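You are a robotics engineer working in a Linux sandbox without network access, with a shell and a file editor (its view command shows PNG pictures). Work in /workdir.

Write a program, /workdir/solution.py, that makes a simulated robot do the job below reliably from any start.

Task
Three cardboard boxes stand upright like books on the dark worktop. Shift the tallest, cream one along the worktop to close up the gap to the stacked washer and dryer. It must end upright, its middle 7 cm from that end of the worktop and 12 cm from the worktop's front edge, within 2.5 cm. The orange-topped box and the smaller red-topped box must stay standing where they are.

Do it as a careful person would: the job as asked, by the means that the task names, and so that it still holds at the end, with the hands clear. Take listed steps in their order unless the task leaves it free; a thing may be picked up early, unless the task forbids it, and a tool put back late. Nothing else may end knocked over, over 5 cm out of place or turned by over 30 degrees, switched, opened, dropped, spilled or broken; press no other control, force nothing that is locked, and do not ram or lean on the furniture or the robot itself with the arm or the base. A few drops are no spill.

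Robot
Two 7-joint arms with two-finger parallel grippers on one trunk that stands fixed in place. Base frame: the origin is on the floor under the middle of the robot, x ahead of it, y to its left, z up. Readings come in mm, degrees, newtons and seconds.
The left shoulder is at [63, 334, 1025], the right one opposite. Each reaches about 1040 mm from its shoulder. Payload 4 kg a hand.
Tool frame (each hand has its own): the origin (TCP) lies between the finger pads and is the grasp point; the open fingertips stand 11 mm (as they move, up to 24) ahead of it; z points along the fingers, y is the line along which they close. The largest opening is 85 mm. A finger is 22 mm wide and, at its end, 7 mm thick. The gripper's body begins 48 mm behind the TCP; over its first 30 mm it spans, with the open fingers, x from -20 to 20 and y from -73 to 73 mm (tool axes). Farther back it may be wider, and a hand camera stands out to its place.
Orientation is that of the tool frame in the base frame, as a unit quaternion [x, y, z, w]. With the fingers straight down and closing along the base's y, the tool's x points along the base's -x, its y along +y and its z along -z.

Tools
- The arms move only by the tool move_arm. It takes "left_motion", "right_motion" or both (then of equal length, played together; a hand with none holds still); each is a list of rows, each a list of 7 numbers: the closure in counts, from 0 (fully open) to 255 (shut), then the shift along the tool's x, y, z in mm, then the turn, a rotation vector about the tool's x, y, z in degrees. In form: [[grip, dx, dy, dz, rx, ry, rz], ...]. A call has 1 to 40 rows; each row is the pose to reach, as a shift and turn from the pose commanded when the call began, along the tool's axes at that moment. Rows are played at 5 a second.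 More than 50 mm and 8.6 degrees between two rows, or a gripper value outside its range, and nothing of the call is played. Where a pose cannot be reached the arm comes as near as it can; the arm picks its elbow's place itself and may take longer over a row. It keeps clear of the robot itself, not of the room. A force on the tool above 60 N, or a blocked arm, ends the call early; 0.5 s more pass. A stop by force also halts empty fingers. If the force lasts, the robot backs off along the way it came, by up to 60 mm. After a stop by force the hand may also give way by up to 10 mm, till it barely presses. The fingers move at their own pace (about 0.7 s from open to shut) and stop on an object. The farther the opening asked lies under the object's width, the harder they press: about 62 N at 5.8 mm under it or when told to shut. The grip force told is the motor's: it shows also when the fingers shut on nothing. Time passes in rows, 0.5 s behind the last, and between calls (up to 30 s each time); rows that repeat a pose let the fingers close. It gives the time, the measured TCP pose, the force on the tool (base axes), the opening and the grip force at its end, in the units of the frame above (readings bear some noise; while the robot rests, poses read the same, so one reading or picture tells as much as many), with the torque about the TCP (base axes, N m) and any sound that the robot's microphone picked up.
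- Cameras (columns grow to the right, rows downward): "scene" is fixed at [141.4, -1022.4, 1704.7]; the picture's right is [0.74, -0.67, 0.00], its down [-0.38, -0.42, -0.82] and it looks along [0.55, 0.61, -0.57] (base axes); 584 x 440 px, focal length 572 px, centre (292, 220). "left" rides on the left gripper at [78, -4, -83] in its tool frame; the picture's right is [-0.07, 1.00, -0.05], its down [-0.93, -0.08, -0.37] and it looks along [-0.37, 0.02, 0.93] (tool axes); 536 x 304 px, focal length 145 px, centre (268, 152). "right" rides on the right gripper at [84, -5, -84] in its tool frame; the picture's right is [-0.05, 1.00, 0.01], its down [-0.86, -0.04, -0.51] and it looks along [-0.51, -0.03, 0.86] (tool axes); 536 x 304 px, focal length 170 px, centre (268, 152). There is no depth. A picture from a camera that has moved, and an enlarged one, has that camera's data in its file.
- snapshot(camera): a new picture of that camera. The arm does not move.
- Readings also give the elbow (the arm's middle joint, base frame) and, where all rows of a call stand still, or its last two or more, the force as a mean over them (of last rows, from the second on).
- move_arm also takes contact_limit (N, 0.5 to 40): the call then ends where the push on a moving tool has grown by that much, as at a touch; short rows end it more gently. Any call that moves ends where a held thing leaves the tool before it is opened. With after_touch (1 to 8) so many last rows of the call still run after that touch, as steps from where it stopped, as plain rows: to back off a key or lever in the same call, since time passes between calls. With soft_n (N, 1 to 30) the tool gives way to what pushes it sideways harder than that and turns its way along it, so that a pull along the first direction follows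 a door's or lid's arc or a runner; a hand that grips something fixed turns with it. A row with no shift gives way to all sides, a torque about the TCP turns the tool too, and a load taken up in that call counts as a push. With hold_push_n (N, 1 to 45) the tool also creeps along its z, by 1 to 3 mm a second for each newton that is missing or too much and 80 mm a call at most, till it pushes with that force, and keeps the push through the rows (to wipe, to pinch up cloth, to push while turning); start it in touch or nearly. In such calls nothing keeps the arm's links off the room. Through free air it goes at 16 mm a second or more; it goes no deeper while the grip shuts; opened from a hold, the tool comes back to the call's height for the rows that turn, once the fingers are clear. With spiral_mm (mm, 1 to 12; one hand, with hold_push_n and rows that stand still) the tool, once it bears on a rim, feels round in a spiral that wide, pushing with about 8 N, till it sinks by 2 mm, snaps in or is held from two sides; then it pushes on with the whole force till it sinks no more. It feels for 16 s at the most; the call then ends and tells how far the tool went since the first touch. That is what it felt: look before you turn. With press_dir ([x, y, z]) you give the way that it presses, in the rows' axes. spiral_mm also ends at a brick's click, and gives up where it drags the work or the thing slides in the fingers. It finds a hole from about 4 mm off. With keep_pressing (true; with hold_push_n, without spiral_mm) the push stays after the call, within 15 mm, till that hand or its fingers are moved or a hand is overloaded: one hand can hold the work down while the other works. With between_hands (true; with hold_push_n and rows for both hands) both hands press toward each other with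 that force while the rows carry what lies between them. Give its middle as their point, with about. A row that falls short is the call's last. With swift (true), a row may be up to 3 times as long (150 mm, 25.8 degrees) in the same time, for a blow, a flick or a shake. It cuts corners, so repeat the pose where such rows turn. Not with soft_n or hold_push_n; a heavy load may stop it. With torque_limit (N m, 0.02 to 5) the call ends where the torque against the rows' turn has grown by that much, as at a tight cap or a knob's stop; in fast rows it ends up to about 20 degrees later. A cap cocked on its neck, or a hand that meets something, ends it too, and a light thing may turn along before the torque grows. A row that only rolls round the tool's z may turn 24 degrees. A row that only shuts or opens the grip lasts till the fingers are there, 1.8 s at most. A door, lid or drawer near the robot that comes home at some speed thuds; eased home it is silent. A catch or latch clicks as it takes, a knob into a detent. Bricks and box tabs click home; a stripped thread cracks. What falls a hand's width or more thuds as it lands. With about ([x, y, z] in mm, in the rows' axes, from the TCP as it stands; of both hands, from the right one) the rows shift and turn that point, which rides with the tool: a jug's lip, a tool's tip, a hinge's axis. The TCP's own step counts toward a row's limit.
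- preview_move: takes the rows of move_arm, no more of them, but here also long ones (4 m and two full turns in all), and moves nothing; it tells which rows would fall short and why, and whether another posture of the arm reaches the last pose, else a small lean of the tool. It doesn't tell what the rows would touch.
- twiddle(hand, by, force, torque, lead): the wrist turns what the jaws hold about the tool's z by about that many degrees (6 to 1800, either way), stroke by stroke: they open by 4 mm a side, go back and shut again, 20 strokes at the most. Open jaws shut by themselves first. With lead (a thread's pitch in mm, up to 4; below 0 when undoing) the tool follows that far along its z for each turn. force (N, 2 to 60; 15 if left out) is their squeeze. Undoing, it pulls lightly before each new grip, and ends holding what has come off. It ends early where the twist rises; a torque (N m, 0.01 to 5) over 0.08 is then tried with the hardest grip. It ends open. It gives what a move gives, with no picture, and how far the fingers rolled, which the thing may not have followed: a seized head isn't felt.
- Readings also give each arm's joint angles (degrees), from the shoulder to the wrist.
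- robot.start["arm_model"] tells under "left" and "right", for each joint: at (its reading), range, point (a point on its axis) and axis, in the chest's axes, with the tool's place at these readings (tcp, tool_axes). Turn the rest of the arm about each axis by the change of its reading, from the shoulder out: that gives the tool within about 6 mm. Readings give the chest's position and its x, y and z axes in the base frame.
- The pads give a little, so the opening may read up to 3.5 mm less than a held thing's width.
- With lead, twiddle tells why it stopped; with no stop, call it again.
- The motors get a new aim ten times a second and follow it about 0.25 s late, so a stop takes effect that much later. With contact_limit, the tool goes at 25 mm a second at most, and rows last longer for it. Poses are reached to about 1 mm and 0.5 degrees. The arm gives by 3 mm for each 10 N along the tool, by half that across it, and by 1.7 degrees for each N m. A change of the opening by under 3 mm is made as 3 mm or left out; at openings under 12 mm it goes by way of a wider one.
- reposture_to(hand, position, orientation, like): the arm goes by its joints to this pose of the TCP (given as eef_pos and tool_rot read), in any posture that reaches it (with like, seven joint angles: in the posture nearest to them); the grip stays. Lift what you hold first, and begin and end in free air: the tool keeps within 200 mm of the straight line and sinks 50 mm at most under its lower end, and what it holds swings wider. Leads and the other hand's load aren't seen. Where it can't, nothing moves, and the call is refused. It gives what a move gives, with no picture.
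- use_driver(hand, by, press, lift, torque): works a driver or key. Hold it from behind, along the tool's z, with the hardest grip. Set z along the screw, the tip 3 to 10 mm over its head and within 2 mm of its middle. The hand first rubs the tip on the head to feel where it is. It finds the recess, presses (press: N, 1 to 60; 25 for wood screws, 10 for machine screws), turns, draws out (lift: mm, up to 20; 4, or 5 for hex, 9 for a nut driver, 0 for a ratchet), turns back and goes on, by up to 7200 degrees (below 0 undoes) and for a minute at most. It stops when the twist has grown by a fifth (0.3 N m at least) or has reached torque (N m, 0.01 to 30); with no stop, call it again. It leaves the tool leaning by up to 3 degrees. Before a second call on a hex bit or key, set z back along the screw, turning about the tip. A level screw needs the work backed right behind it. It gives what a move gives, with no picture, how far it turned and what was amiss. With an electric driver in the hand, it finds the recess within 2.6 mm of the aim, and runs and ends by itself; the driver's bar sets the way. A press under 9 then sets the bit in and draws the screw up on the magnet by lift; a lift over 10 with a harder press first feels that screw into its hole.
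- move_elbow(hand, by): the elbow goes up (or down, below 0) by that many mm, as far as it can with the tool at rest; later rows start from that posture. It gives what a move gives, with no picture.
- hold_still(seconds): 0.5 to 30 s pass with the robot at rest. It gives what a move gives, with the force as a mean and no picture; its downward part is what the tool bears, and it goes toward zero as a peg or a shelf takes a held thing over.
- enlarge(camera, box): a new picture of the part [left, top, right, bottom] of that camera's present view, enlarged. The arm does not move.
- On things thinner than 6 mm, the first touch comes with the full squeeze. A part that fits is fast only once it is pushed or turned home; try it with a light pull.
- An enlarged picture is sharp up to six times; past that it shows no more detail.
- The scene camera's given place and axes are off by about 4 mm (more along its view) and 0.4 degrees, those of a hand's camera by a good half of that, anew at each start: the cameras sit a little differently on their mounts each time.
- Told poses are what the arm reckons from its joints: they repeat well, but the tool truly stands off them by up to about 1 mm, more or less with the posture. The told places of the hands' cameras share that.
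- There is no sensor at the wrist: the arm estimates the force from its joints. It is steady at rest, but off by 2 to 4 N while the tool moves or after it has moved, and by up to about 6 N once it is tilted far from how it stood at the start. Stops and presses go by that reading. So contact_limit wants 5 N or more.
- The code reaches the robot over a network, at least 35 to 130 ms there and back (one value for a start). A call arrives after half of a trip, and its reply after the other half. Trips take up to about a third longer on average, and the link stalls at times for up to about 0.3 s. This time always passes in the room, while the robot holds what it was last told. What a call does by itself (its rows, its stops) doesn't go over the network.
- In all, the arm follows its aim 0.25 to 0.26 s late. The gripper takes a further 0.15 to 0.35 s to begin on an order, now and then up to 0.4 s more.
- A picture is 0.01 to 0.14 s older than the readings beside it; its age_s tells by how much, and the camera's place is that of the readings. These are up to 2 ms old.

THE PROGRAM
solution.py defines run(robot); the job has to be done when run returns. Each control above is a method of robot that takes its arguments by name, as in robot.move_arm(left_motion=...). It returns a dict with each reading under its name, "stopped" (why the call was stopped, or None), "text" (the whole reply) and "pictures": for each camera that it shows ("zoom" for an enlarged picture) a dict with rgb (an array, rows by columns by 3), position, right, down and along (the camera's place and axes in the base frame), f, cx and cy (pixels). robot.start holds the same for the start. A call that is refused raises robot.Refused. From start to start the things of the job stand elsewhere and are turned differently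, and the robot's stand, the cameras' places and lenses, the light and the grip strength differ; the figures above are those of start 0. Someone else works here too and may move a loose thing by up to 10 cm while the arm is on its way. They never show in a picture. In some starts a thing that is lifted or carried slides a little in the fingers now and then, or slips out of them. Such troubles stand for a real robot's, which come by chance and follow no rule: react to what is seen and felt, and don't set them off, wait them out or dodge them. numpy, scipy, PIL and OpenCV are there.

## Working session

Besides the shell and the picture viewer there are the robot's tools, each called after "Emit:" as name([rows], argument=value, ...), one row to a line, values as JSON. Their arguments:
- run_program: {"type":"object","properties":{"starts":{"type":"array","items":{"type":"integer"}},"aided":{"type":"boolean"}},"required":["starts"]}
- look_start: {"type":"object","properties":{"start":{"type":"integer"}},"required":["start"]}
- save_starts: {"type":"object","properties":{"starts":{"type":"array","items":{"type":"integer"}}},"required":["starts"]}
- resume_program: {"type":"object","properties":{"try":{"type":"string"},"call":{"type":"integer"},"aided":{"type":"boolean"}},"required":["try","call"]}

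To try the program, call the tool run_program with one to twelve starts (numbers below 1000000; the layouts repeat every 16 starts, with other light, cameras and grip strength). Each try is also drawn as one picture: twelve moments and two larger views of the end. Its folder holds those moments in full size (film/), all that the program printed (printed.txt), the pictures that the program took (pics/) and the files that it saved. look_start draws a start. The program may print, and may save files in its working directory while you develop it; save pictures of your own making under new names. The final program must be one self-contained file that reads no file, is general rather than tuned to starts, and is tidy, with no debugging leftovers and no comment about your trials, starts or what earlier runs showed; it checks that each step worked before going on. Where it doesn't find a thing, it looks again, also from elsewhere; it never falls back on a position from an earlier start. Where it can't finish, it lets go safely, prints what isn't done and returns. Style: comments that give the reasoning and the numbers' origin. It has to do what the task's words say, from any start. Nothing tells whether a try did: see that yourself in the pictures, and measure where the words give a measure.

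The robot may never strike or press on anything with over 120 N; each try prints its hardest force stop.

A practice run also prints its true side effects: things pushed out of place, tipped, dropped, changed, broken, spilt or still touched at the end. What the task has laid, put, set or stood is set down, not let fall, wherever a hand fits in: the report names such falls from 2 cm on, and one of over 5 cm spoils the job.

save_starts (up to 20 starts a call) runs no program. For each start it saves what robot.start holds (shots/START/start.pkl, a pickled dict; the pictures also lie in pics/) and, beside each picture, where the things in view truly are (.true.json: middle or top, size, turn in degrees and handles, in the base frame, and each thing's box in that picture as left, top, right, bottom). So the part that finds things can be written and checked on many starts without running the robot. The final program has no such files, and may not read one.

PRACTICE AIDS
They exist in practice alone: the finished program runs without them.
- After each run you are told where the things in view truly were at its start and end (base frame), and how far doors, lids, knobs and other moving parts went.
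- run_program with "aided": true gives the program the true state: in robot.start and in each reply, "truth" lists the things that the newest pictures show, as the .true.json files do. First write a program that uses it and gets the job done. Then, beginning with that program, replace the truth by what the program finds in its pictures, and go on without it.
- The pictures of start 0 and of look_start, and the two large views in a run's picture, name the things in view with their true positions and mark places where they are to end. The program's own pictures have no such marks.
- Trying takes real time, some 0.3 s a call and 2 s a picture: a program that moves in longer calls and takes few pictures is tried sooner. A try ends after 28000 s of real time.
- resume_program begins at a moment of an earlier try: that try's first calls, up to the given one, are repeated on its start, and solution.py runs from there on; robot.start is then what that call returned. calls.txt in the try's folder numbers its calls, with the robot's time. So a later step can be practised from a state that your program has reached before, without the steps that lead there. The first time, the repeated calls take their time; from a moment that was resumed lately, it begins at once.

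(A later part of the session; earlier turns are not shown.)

View /workdir/pics/a.png

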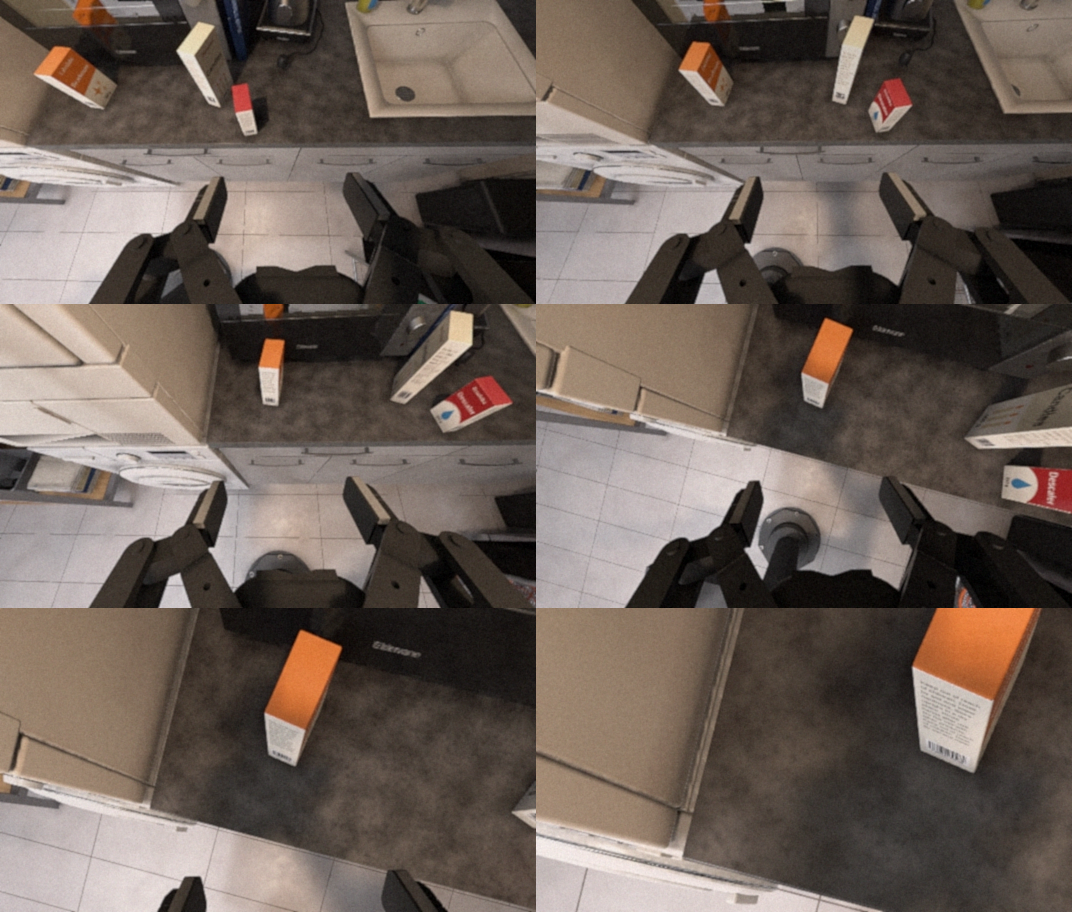

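```bash
cd /workdir; cat > solution.py <<'E'
import numpy as np, pickle, time
from scipy.spatial.transform import Rotation as R
def tool(yaw,pitch):
    a,b=np.radians([yaw,pitch])
    z=np.array([np.cos(a)*np.cos(b),np.sin(a)*np.cos(b),-np.sin(b)]); y=np.array([np.sin(a),-np.cos(a),0])
    return np.stack([np.cross(y,z),y,z],1)
def rows(r,h,p,Rm,grip=0):
    p0=np.array(r[h+'_eef_pos']);R0=R.from_quat(r[h+'_tool_rot']).as_matrix()
    if Rm is None: Rm=R0
    d=R0.T@(np.array(p)-p0); w=R.from_matrix(R0.T@Rm).as_rotvec(degrees=True)
    n=int(max(np.linalg.norm(d)/40,np.linalg.norm(w)/7))+1
    return [[grip,*(d*k/n),*(w*k/n)] for k in list(range(1,n+1))+[n]]
def run(robot):
    r=robot.start; out={'start':r}
    c=r['pictures']['right']; R0=R.from_quat(r['right_tool_rot']).as_matrix()
    off=R0.T@(c['position']-r['right_eef_pos']); al=R0.T@c['along']; dip=np.degrees(np.arctan2(-al[0],al[2]))
    r=robot.move_arm(left_motion=rows(r,'left',(330,480,1180),None))
    def campose(p,yaw,pitch):
        T=tool(yaw,pitch-dip); return np.array(p)-T@off,T
    p,T=campose((400,-330,1330),0,48)
    r=robot.reposture_to(hand='right',position=list(p),orientation=list(R.from_matrix(T).as_quat()),like=[0,0,0,90,0,45,0])
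    def go(name,p,T):
        nonlocal r
        r=robot.move_arm(right_motion=rows(r,'right',p,T))
        e=np.linalg.norm(r['right_eef_pos']-p)
        if r['stopped'] or e>3: print(name,r['stopped'],e,r['right_joint angles'])
        if name:
            z=robot.snapshot(camera='right'); out[name]=dict(pic=z['pictures']['right'],truth=z['truth'],r=r); return z['truth']
    tr=go('v1',*campose((430,-600,1330),0,48))
    tr+=go('v2',*campose((430,-330,1330),0,48))
    go('up',*campose((430,-200,1330),0,20))
    tr+=go('v3',*campose((430,-60,1330),0,48))
    box=max([t for t in tr if t['name']=='household box'][::-1],key=lambda t:t['size'][2])
    ov=[t for t in tr if t['name']=='mini oven door'][0]
    u=-np.array(ov['axis']);u/=np.linalg.norm(u); n=np.array([u[1],-u[0],0]); yaw=np.degrees(np.arctan2(n[1],n[0]))
    corner=np.array(ov['pivot'])-278*n+337*u
    p=corner-190*u-20*n; p[2]=1320
    go('over',*campose(p,yaw+10,78))
    by=(box['yaw']+90)%180-90; T=tool(by,30); f=np.array([np.cos(np.radians(by)),np.sin(np.radians(by)),0])
    g=np.array(box['centre'])-f*(box['size'][0]/2-30); g[2]=box['foot_top_z'][1]-22
    go(None,*campose((450,-100,1330),0,55))
    go('pre200',g-200*T[:,2],T)
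    tr=go('pre80',g-80*T[:,2],T)
    b2=max([t for t in tr if t['name']=='household box'],key=lambda t:t['size'][2])
    if b2['centre']!=box['centre']: print('moved',box,b2)
    else: go('at',g,T)
    out['scene']=robot.snapshot(camera='scene')
    go(None,g-100*T[:,2],T)
    pickle.dump(out,open('out.pkl','wb'))
E
cp solution.py collect.py
```

```text
(no output)
```

Emit:
run_program(starts=[0,1,2,3,4,5,6,13], aided=true)

```text
start 0: the program crashed; ended at 20 s after 10 calls; force stops 0; side effects: none; picture: runs/005_start0/film.png
truly, at the start (base frame, mm): household box middle [827.0, -385.0, 997.0], turned -23.0 degrees; dark worktop top [792.0, -330.0, 904.0], turned -92.0 degrees; household box middle [840.0, 3.0, 974.0], turned 169.0 degrees; household box middle [717.0, -475.0, 964.0], turned -171.0 degrees
truly, at the end (base frame, mm): household box middle [827.0, -385.0, 997.0], turned -23.0 degrees; dark worktop top [792.0, -330.0, 904.0], turned -92.0 degrees; household box middle [840.0, 3.0, 974.0], turned 169.0 degrees; household box middle [717.0, -475.0, 964.0], turned -171.0 degrees; tumble dryer door middle [693.0, 531.0, 1379.0], turned to 0.0 degrees (shut 0.0, open 115.0); tumble dryer condenser door middle [696.0, 643.0, 991.0], turned to 0.0 degrees (shut 0.0, open 110.0)
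truly, parts that move: tumble dryer door turns from 0 (shut) to 115 (open) degrees: 0 at the start, 0 to 0 on the way, 0 at the end; tumble dryer condenser door turns from 0 (shut) to 110 (open) degrees: 0 at the start, 0 to 0 on the way, 0 at the end; mini oven temperature dial turns from 0 (shut) to 240 (open) degrees: 0 at the start, 0 to 0 on the way, 0 at the end; mini oven function dial turns from 0 (shut) to 140 (open) degrees: 0 at the start, 0 to 0 on the way, 0 at the end
Traceback (most recent call last):
  File "solution.py", line 34, in run
    ov=[t for t in tr if t['name']=='mini oven door'][0]
       ~~~~~~~~~~~~~~~~~~~~~~~~~~~~~~~~~~~~~~~~~~~~~~^^^
IndexError: list index out of range

start 1: the program crashed; ended at 22 s after 10 calls; force stops 0; side effects: none; picture: runs/005_start1/film.png
truly, at the start (base frame, mm): household box middle [747.0, -360.0, 1005.0], turned -10.0 degrees; dark worktop top [802.0, -282.0, 909.0], turned -87.0 degrees; household box middle [849.0, -119.0, 981.0], turned -113.0 degrees; household box middle [798.0, -541.0, 971.0], turned 32.0 degrees; washing machine power button middle [633.0, 300.0, 841.0], slid to -0.0 (shut 0.0, open 3.0); washing machine start button middle [633.0, 300.0, 794.0], slid to -0.0 (shut 0.0, open 3.0)
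truly, at the end (base frame, mm): household box middle [747.0, -360.0, 1005.0], turned -10.0 degrees; dark worktop top [802.0, -282.0, 909.0], turned -87.0 degrees; household box middle [849.0, -119.0, 981.0], turned -113.0 degrees; household box middle [798.0, -541.0, 971.0], turned 32.0 degrees; tumble dryer door middle [630.0, 568.0, 1385.0], turned to 0.0 degrees (shut 0.0, open 115.0); tumble dryer condenser door middle [623.0, 680.0, 996.0], turned to 0.0 degrees (shut 0.0, open 110.0)
truly, parts that move: washing machine power button slides from 0 (shut) to 3 (open) mm: -0 at the start, -0 to -0 on the way, -0 at the end; washing machine start button slides from 0 (shut) to 3 (open) mm: -0 at the start, -0 to -0 on the way, -0 at the end; tumble dryer door turns from 0 (shut) to 115 (open) degrees: 0 at the start, 0 to 0 on the way, 0 at the end; tumble dryer condenser door turns from 0 (shut) to 110 (open) degrees: 0 at the start, 0 to 0 on the way, 0 at the end; mini oven temperature dial turns from 0 (shut) to 240 (open) degrees: 0 at the start, 0 to 0 on the way, 0 at the end
Traceback (most recent call last):
  File "solution.py", line 34, in run
    ov=[t for t in tr if t['name']=='mini oven door'][0]
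       ~~~~~~~~~~~~~~~~~~~~~~~~~~~~~~~~~~~~~~~~~~~~~~^^^
IndexError: list index out of range

start 2: the program crashed; ended at 20 s after 10 calls; force stops 0; side effects: none; picture: runs/005_start2/film.png
truly, at the start (base frame, mm): household box middle [771.0, -384.0, 997.0], turned -18.0 degrees; dark worktop top [815.0, -294.0, 902.0], turned -86.0 degrees; household box middle [754.0, -95.0, 973.0], turned -41.0 degrees; household box middle [858.0, -460.0, 964.0], turned 150.0 degrees
truly, at the end (base frame, mm): household box middle [771.0, -384.0, 997.0], turned -18.0 degrees; dark worktop top [815.0, -294.0, 902.0], turned -86.0 degrees; household box middle [754.0, -95.0, 973.0], turned -41.0 degrees; household box middle [858.0, -460.0, 964.0], turned 150.0 degrees; tumble dryer door middle [633.0, 553.0, 1378.0], turned to 0.0 degrees (shut 0.0, open 115.0); tumble dryer condenser door middle [625.0, 665.0, 990.0], turned to 0.0 degrees (shut 0.0, open 110.0)
truly, parts that move: tumble dryer door turns from 0 (shut) to 115 (open) degrees: 0 at the start, 0 to 0 on the way, 0 at the end; tumble dryer condenser door turns from 0 (shut) to 110 (open) degrees: 0 at the start, 0 to 0 on the way, 0 at the end
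Traceback (most recent call last):
  File "solution.py", line 34, in run
    ov=[t for t in tr if t['name']=='mini oven door'][0]
       ~~~~~~~~~~~~~~~~~~~~~~~~~~~~~~~~~~~~~~~~~~~~~~^^^
IndexError: list index out of range

start 3: the program crashed; ended at 21 s after 10 calls; force stops 0; side effects: none; picture: runs/005_start3/film.png
truly, at the start (base frame, mm): household box middle [749.0, -336.0, 1010.0], turned -16.0 degrees; household box middle [810.0, 43.0, 987.0], turned 165.0 degrees; household box middle [798.0, -549.0, 977.0], turned -149.0 degrees; washing machine power button middle [613.0, 308.0, 847.0], slid to -0.0 (shut 0.0, open 3.0); washing machine start button middle [613.0, 308.0, 800.0], slid to -0.0 (shut 0.0, open 3.0)
truly, at the end (base frame, mm): household box middle [749.0, -336.0, 1010.0], turned -16.0 degrees; dark worktop top [788.0, -272.0, 915.0], turned -86.0 degrees; household box middle [810.0, 43.0, 987.0], turned 165.0 degrees; household box middle [798.0, -549.0, 977.0], turned -149.0 degrees; tumble dryer door middle [607.0, 576.0, 1391.0], turned to 0.0 degrees (shut 0.0, open 115.0); tumble dryer condenser door middle [599.0, 688.0, 1003.0], turned to 0.0 degrees (shut 0.0, open 110.0)
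truly, parts that move: washing machine power button slides from 0 (shut) to 3 (open) mm: -0 at the start, -0 to -0 on the way, -0 at the end; washing machine start button slides from 0 (shut) to 3 (open) mm: -0 at the start, -0 to -0 on the way, -0 at the end; tumble dryer door turns from 0 (shut) to 115 (open) degrees: 0 at the start, 0 to 0 on the way, 0 at the end; tumble dryer condenser door turns from 0 (shut) to 110 (open) degrees: 0 at the start, 0 to 0 on the way, 0 at the end; mini oven temperature dial turns from 0 (shut) to 240 (open) degrees: 0 at the start, 0 to 0 on the way, 0 at the end; mini oven function dial turns from 0 (shut) to 140 (open) degrees: 0 at the start, 0 to 0 on the way, 0 at the end
Traceback (most recent call last):
  File "solution.py", line 34, in run
    ov=[t for t in tr if t['name']=='mini oven door'][0]
       ~~~~~~~~~~~~~~~~~~~~~~~~~~~~~~~~~~~~~~~~~~~~~~^^^
IndexError: list index out of range

start 4: the program crashed; ended at 21 s after 10 calls; force stops 0; side effects: none; picture: runs/005_start4/film.png
truly, at the start (base frame, mm): household box middle [830.0, -196.0, 1007.0], turned -5.0 degrees; dark worktop top [847.0, -346.0, 914.0], turned -90.0 degrees; household box middle [751.0, -83.0, 984.0], turned -10.0 degrees; household box middle [897.0, -709.0, 974.0], turned 87.0 degrees; washing machine power button middle [705.0, 243.0, 846.0], slid to -0.0 (shut 0.0, open 3.0)
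truly, at the end (base frame, mm): household box middle [830.0, -196.0, 1007.0], turned -5.0 degrees; dark worktop top [847.0, -346.0, 914.0], turned -90.0 degrees; household box middle [751.0, -83.0, 984.0], turned -10.0 degrees; household box middle [897.0, -709.0, 974.0], turned 87.0 degrees; tumble dryer door middle [715.0, 511.0, 1390.0], turned to 0.0 degrees (shut 0.0, open 115.0); tumble dryer condenser door middle [713.0, 623.0, 1001.0], turned to 0.0 degrees (shut 0.0, open 110.0)
truly, parts that move: washing machine power button slides from 0 (shut) to 3 (open) mm: -0 at the start, -0 to -0 on the way, -0 at the end; tumble dryer door turns from 0 (shut) to 115 (open) degrees: 0 at the start, 0 to 0 on the way, 0 at the end; tumble dryer condenser door turns from 0 (shut) to 110 (open) degrees: 0 at the start, 0 to 0 on the way, 0 at the end
Traceback (most recent call last):
  File "solution.py", line 34, in run
    ov=[t for t in tr if t['name']=='mini oven door'][0]
       ~~~~~~~~~~~~~~~~~~~~~~~~~~~~~~~~~~~~~~~~~~~~~~^^^
IndexError: list index out of range

start 5: the program crashed; ended at 22 s after 10 calls; force stops 0; side effects: none; picture: runs/005_start5/film.png
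truly, at the start (base frame, mm): household box middle [844.0, -209.0, 997.0], turned -34.0 degrees; dark worktop top [820.0, -403.0, 904.0], turned -95.0 degrees; household box middle [870.0, -60.0, 974.0], turned 17.0 degrees; household box middle [880.0, -551.0, 965.0], turned -60.0 degrees
truly, at the end (base frame, mm): household box middle [844.0, -209.0, 997.0], turned -34.0 degrees; dark worktop top [820.0, -403.0, 904.0], turned -95.0 degrees; household box middle [870.0, -60.0, 974.0], turned 17.0 degrees; household box middle [880.0, -551.0, 965.0], turned -60.0 degrees
Traceback (most recent call last):
  File "solution.py", line 34, in run
    ov=[t for t in tr if t['name']=='mini oven door'][0]
       ~~~~~~~~~~~~~~~~~~~~~~~~~~~~~~~~~~~~~~~~~~~~~~^^^
IndexError: list index out of range

start 6: the program ran to its end; ended at 34 s after 21 calls; force stops 0; side effects: none; picture: runs/005_start6/film.png
truly, at the start (base frame, mm): household box middle [780.0, -242.0, 997.0], turned 5.0 degrees; dark worktop top [752.0, -387.0, 901.0], turned -91.0 degrees; household box middle [838.0, -68.0, 973.0], turned 155.0 degrees; household box middle [685.0, -683.0, 963.0], turned -58.0 degrees; washing machine power button middle [628.0, 205.0, 832.0], slid to -0.0 (shut 0.0, open 3.0)
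truly, at the end (base frame, mm): household box middle [780.0, -242.0, 997.0], turned 5.0 degrees; dark worktop top [752.0, -387.0, 901.0], turned -91.0 degrees; household box middle [838.0, -68.0, 973.0], turned 155.0 degrees; household box middle [685.0, -683.0, 963.0], turned -58.0 degrees; mini oven door middle [904.0, -155.0, 1113.0], turned to 0.0 degrees (shut 0.0, open 86.0); mini oven function dial middle [881.0, -433.0, 1118.0], turned to 0.0 degrees (shut 0.0, open 140.0); mini oven temperature dial middle [881.0, -433.0, 1212.0], turned to 0.0 degrees (shut 0.0, open 240.0); mini oven timer dial middle [881.0, -433.0, 1021.0], turned to 0.0 degrees (shut 0.0, open 240.0); tumble dryer door middle [645.0, 473.0, 1376.0], turned to 0.0 degrees (shut 0.0, open 115.0); tumble dryer condenser door middle [647.0, 585.0, 988.0], turned to 0.0 degrees (shut 0.0, open 110.0); mini oven rack middle [1064.0, -157.0, 1074.0], slid to 0.0 (shut 0.0, open 140.0); worktop drawer middle [846.0, -281.0, 754.0], slid to 0.0 (shut 0.0, open 400.0); drill bit case lid middle [1044.0, -494.0, 1035.0], turned to -0.0 degrees (shut 0.0, open 100.0)
truly, parts that move: washing machine power button slides from 0 (shut) to 3 (open) mm: -0 at the start, -0 to -0 on the way, -0 at the end; tumble dryer door turns from 0 (shut) to 115 (open) degrees: 0 at the start, 0 to 0 on the way, 0 at the end; tumble dryer condenser door turns from 0 (shut) to 110 (open) degrees: 0 at the start, 0 to 0 on the way, 0 at the end; mini oven temperature dial turns from 0 (shut) to 240 (open) degrees: 0 at the start, 0 to 0 on the way, 0 at the end; mini oven function dial turns from 0 (shut) to 140 (open) degrees: 0 at the start, 0 to 0 on the way, 0 at the end; mini oven door turns from 0 (shut)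 to 86 (open) degrees: 0 at the start, 0 to 0 on the way, 0 at the end; mini oven timer dial turns from 0 (shut) to 240 (open) degrees: 0 at the start, 0 to 0 on the way, 0 at the end; mini oven rack slides from 0 (shut) to 140 (open) mm: 0 at the start, 0 to 0 on the way, 0 at the end

start 13: the program crashed; ended at 20 s after 10 calls; force stops 0; side effects: none; picture: runs/005_start13/film.png
truly, at the start (base frame, mm): household box middle [671.0, -54.0, 998.0], turned -25.0 degrees; dark worktop top [753.0, -420.0, 899.0], turned -95.0 degrees; household box middle [672.0, -240.0, 973.0], turned -113.0 degrees; household box middle [668.0, -578.0, 963.0], turned -117.0 degrees
truly, at the end (base frame, mm): household box middle [671.0, -54.0, 998.0], turned -25.0 degrees; dark worktop top [753.0, -420.0, 899.0], turned -95.0 degrees; household box middle [672.0, -240.0, 973.0], turned -113.0 degrees; household box middle [668.0, -578.0, 963.0], turned -117.0 degrees; tumble dryer door middle [710.0, 446.0, 1374.0], turned to 0.0 degrees (shut 0.0, open 115.0); tumble dryer condenser door middle [720.0, 557.0, 986.0], turned to 0.0 degrees (shut 0.0, open 110.0)
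truly, parts that move: tumble dryer door turns from 0 (shut) to 115 (open) degrees: 0 at the start, 0 to 0 on the way, 0 at the end; tumble dryer condenser door turns from 0 (shut) to 110 (open) degrees: 0 at the start, 0 to 0 on the way, 0 at the end; mini oven temperature dial turns from 0 (shut) to 240 (open) degrees: 0 at the start, 0 to 0 on the way, 0 at the end; mini oven function dial turns from 0 (shut) to 140 (open) degrees: 0 at the start, 0 to 0 on the way, 0 at the end; mini oven door turns from 0 (shut) to 86 (open) degrees: 0 at the start, 0 to 0 on the way, 0 at the end
Traceback (most recent call last):
  File "solution.py", line 34, in run
    ov=[t for t in tr if t['name']=='mini oven door'][0]
       ~~~~~~~~~~~~~~~~~~~~~~~~~~~~~~~~~~~~~~~~~~~~~~^^^
IndexError: list index out of range
```

```bash
cd /workdir; python3 - <<'E'
s=open('collect.py').read()
a=s.index("    ov=["); b=s.index("    p=corner-190")
s=s[:a]+"""    w=[t for t in tr if t['name']=='dark worktop'][0]; yaw=w['yaw']+90
    n=np.array([np.cos(np.radians(yaw)),np.sin(np.radians(yaw)),0]); u=np.array([-n[1],n[0],0])
    corner=np.array(w['top'])-130*n+530*u
"""+s[b:]
s=s.replace("    go('up',*campose((430,-200,1330),0,20))\n","")
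open('collect.py','w').write(s); open('solution.py','w').write(s)
from PIL import Image; import numpy as np,glob
F=sorted(glob.glob('runs/005_start13/pics/*right.png'))[1:4]+sorted(glob.glob('runs/005_start6/pics/*right.png'))[4:]
L=[np.array(Image.open(f).convert('RGB')) for f in F]
Image.fromarray(np.vstack([np.hstack(L[i:i+2]) for i in (0,2,4,6)])).save('pics/a.png')
E
```

```text
(no output)
```

View /workdir/pics/a.png

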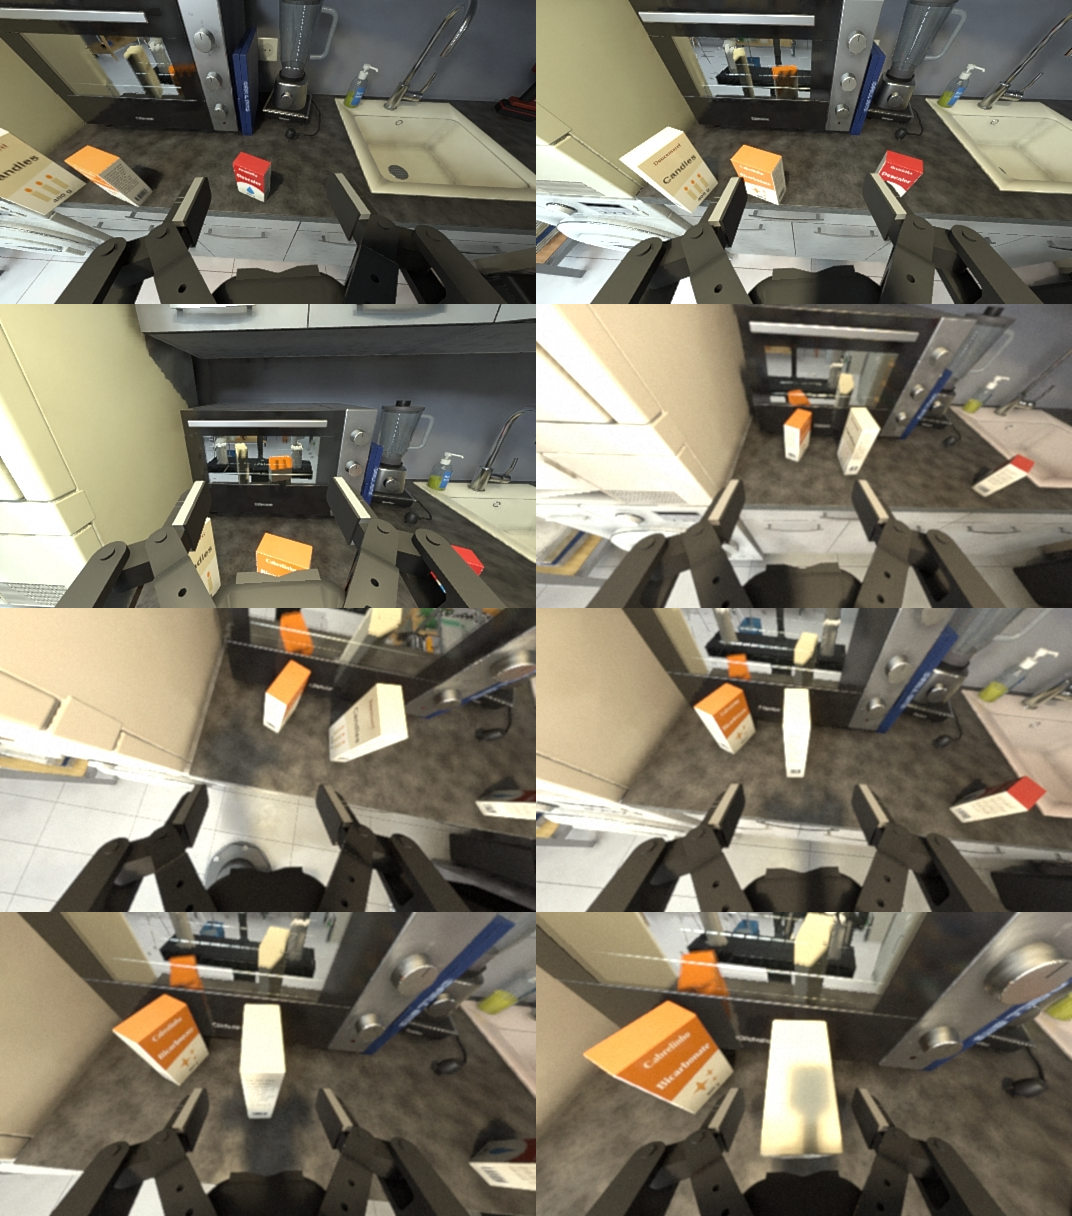

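```bash
cd /workdir; sed -i 's/,1330),0,48)/,1330),0,62)/; s/campose((430,/campose((450,/; s/yaw+10,78/yaw+10,82/' collect.py; cp collect.py solution.py; grep -n campose collect.py
```

```text
18:    def campose(p,yaw,pitch):
20:    p,T=campose((400,-330,1330),0,62)
29:    tr=go('v1',*campose((450,-600,1330),0,62))
30:    tr+=go('v2',*campose((450,-330,1330),0,62))
31:    tr+=go('v3',*campose((450,-60,1330),0,62))
37:    go('over',*campose(p,yaw+10,82))
40:    go(None,*campose((450,-100,1330),0,55))
```

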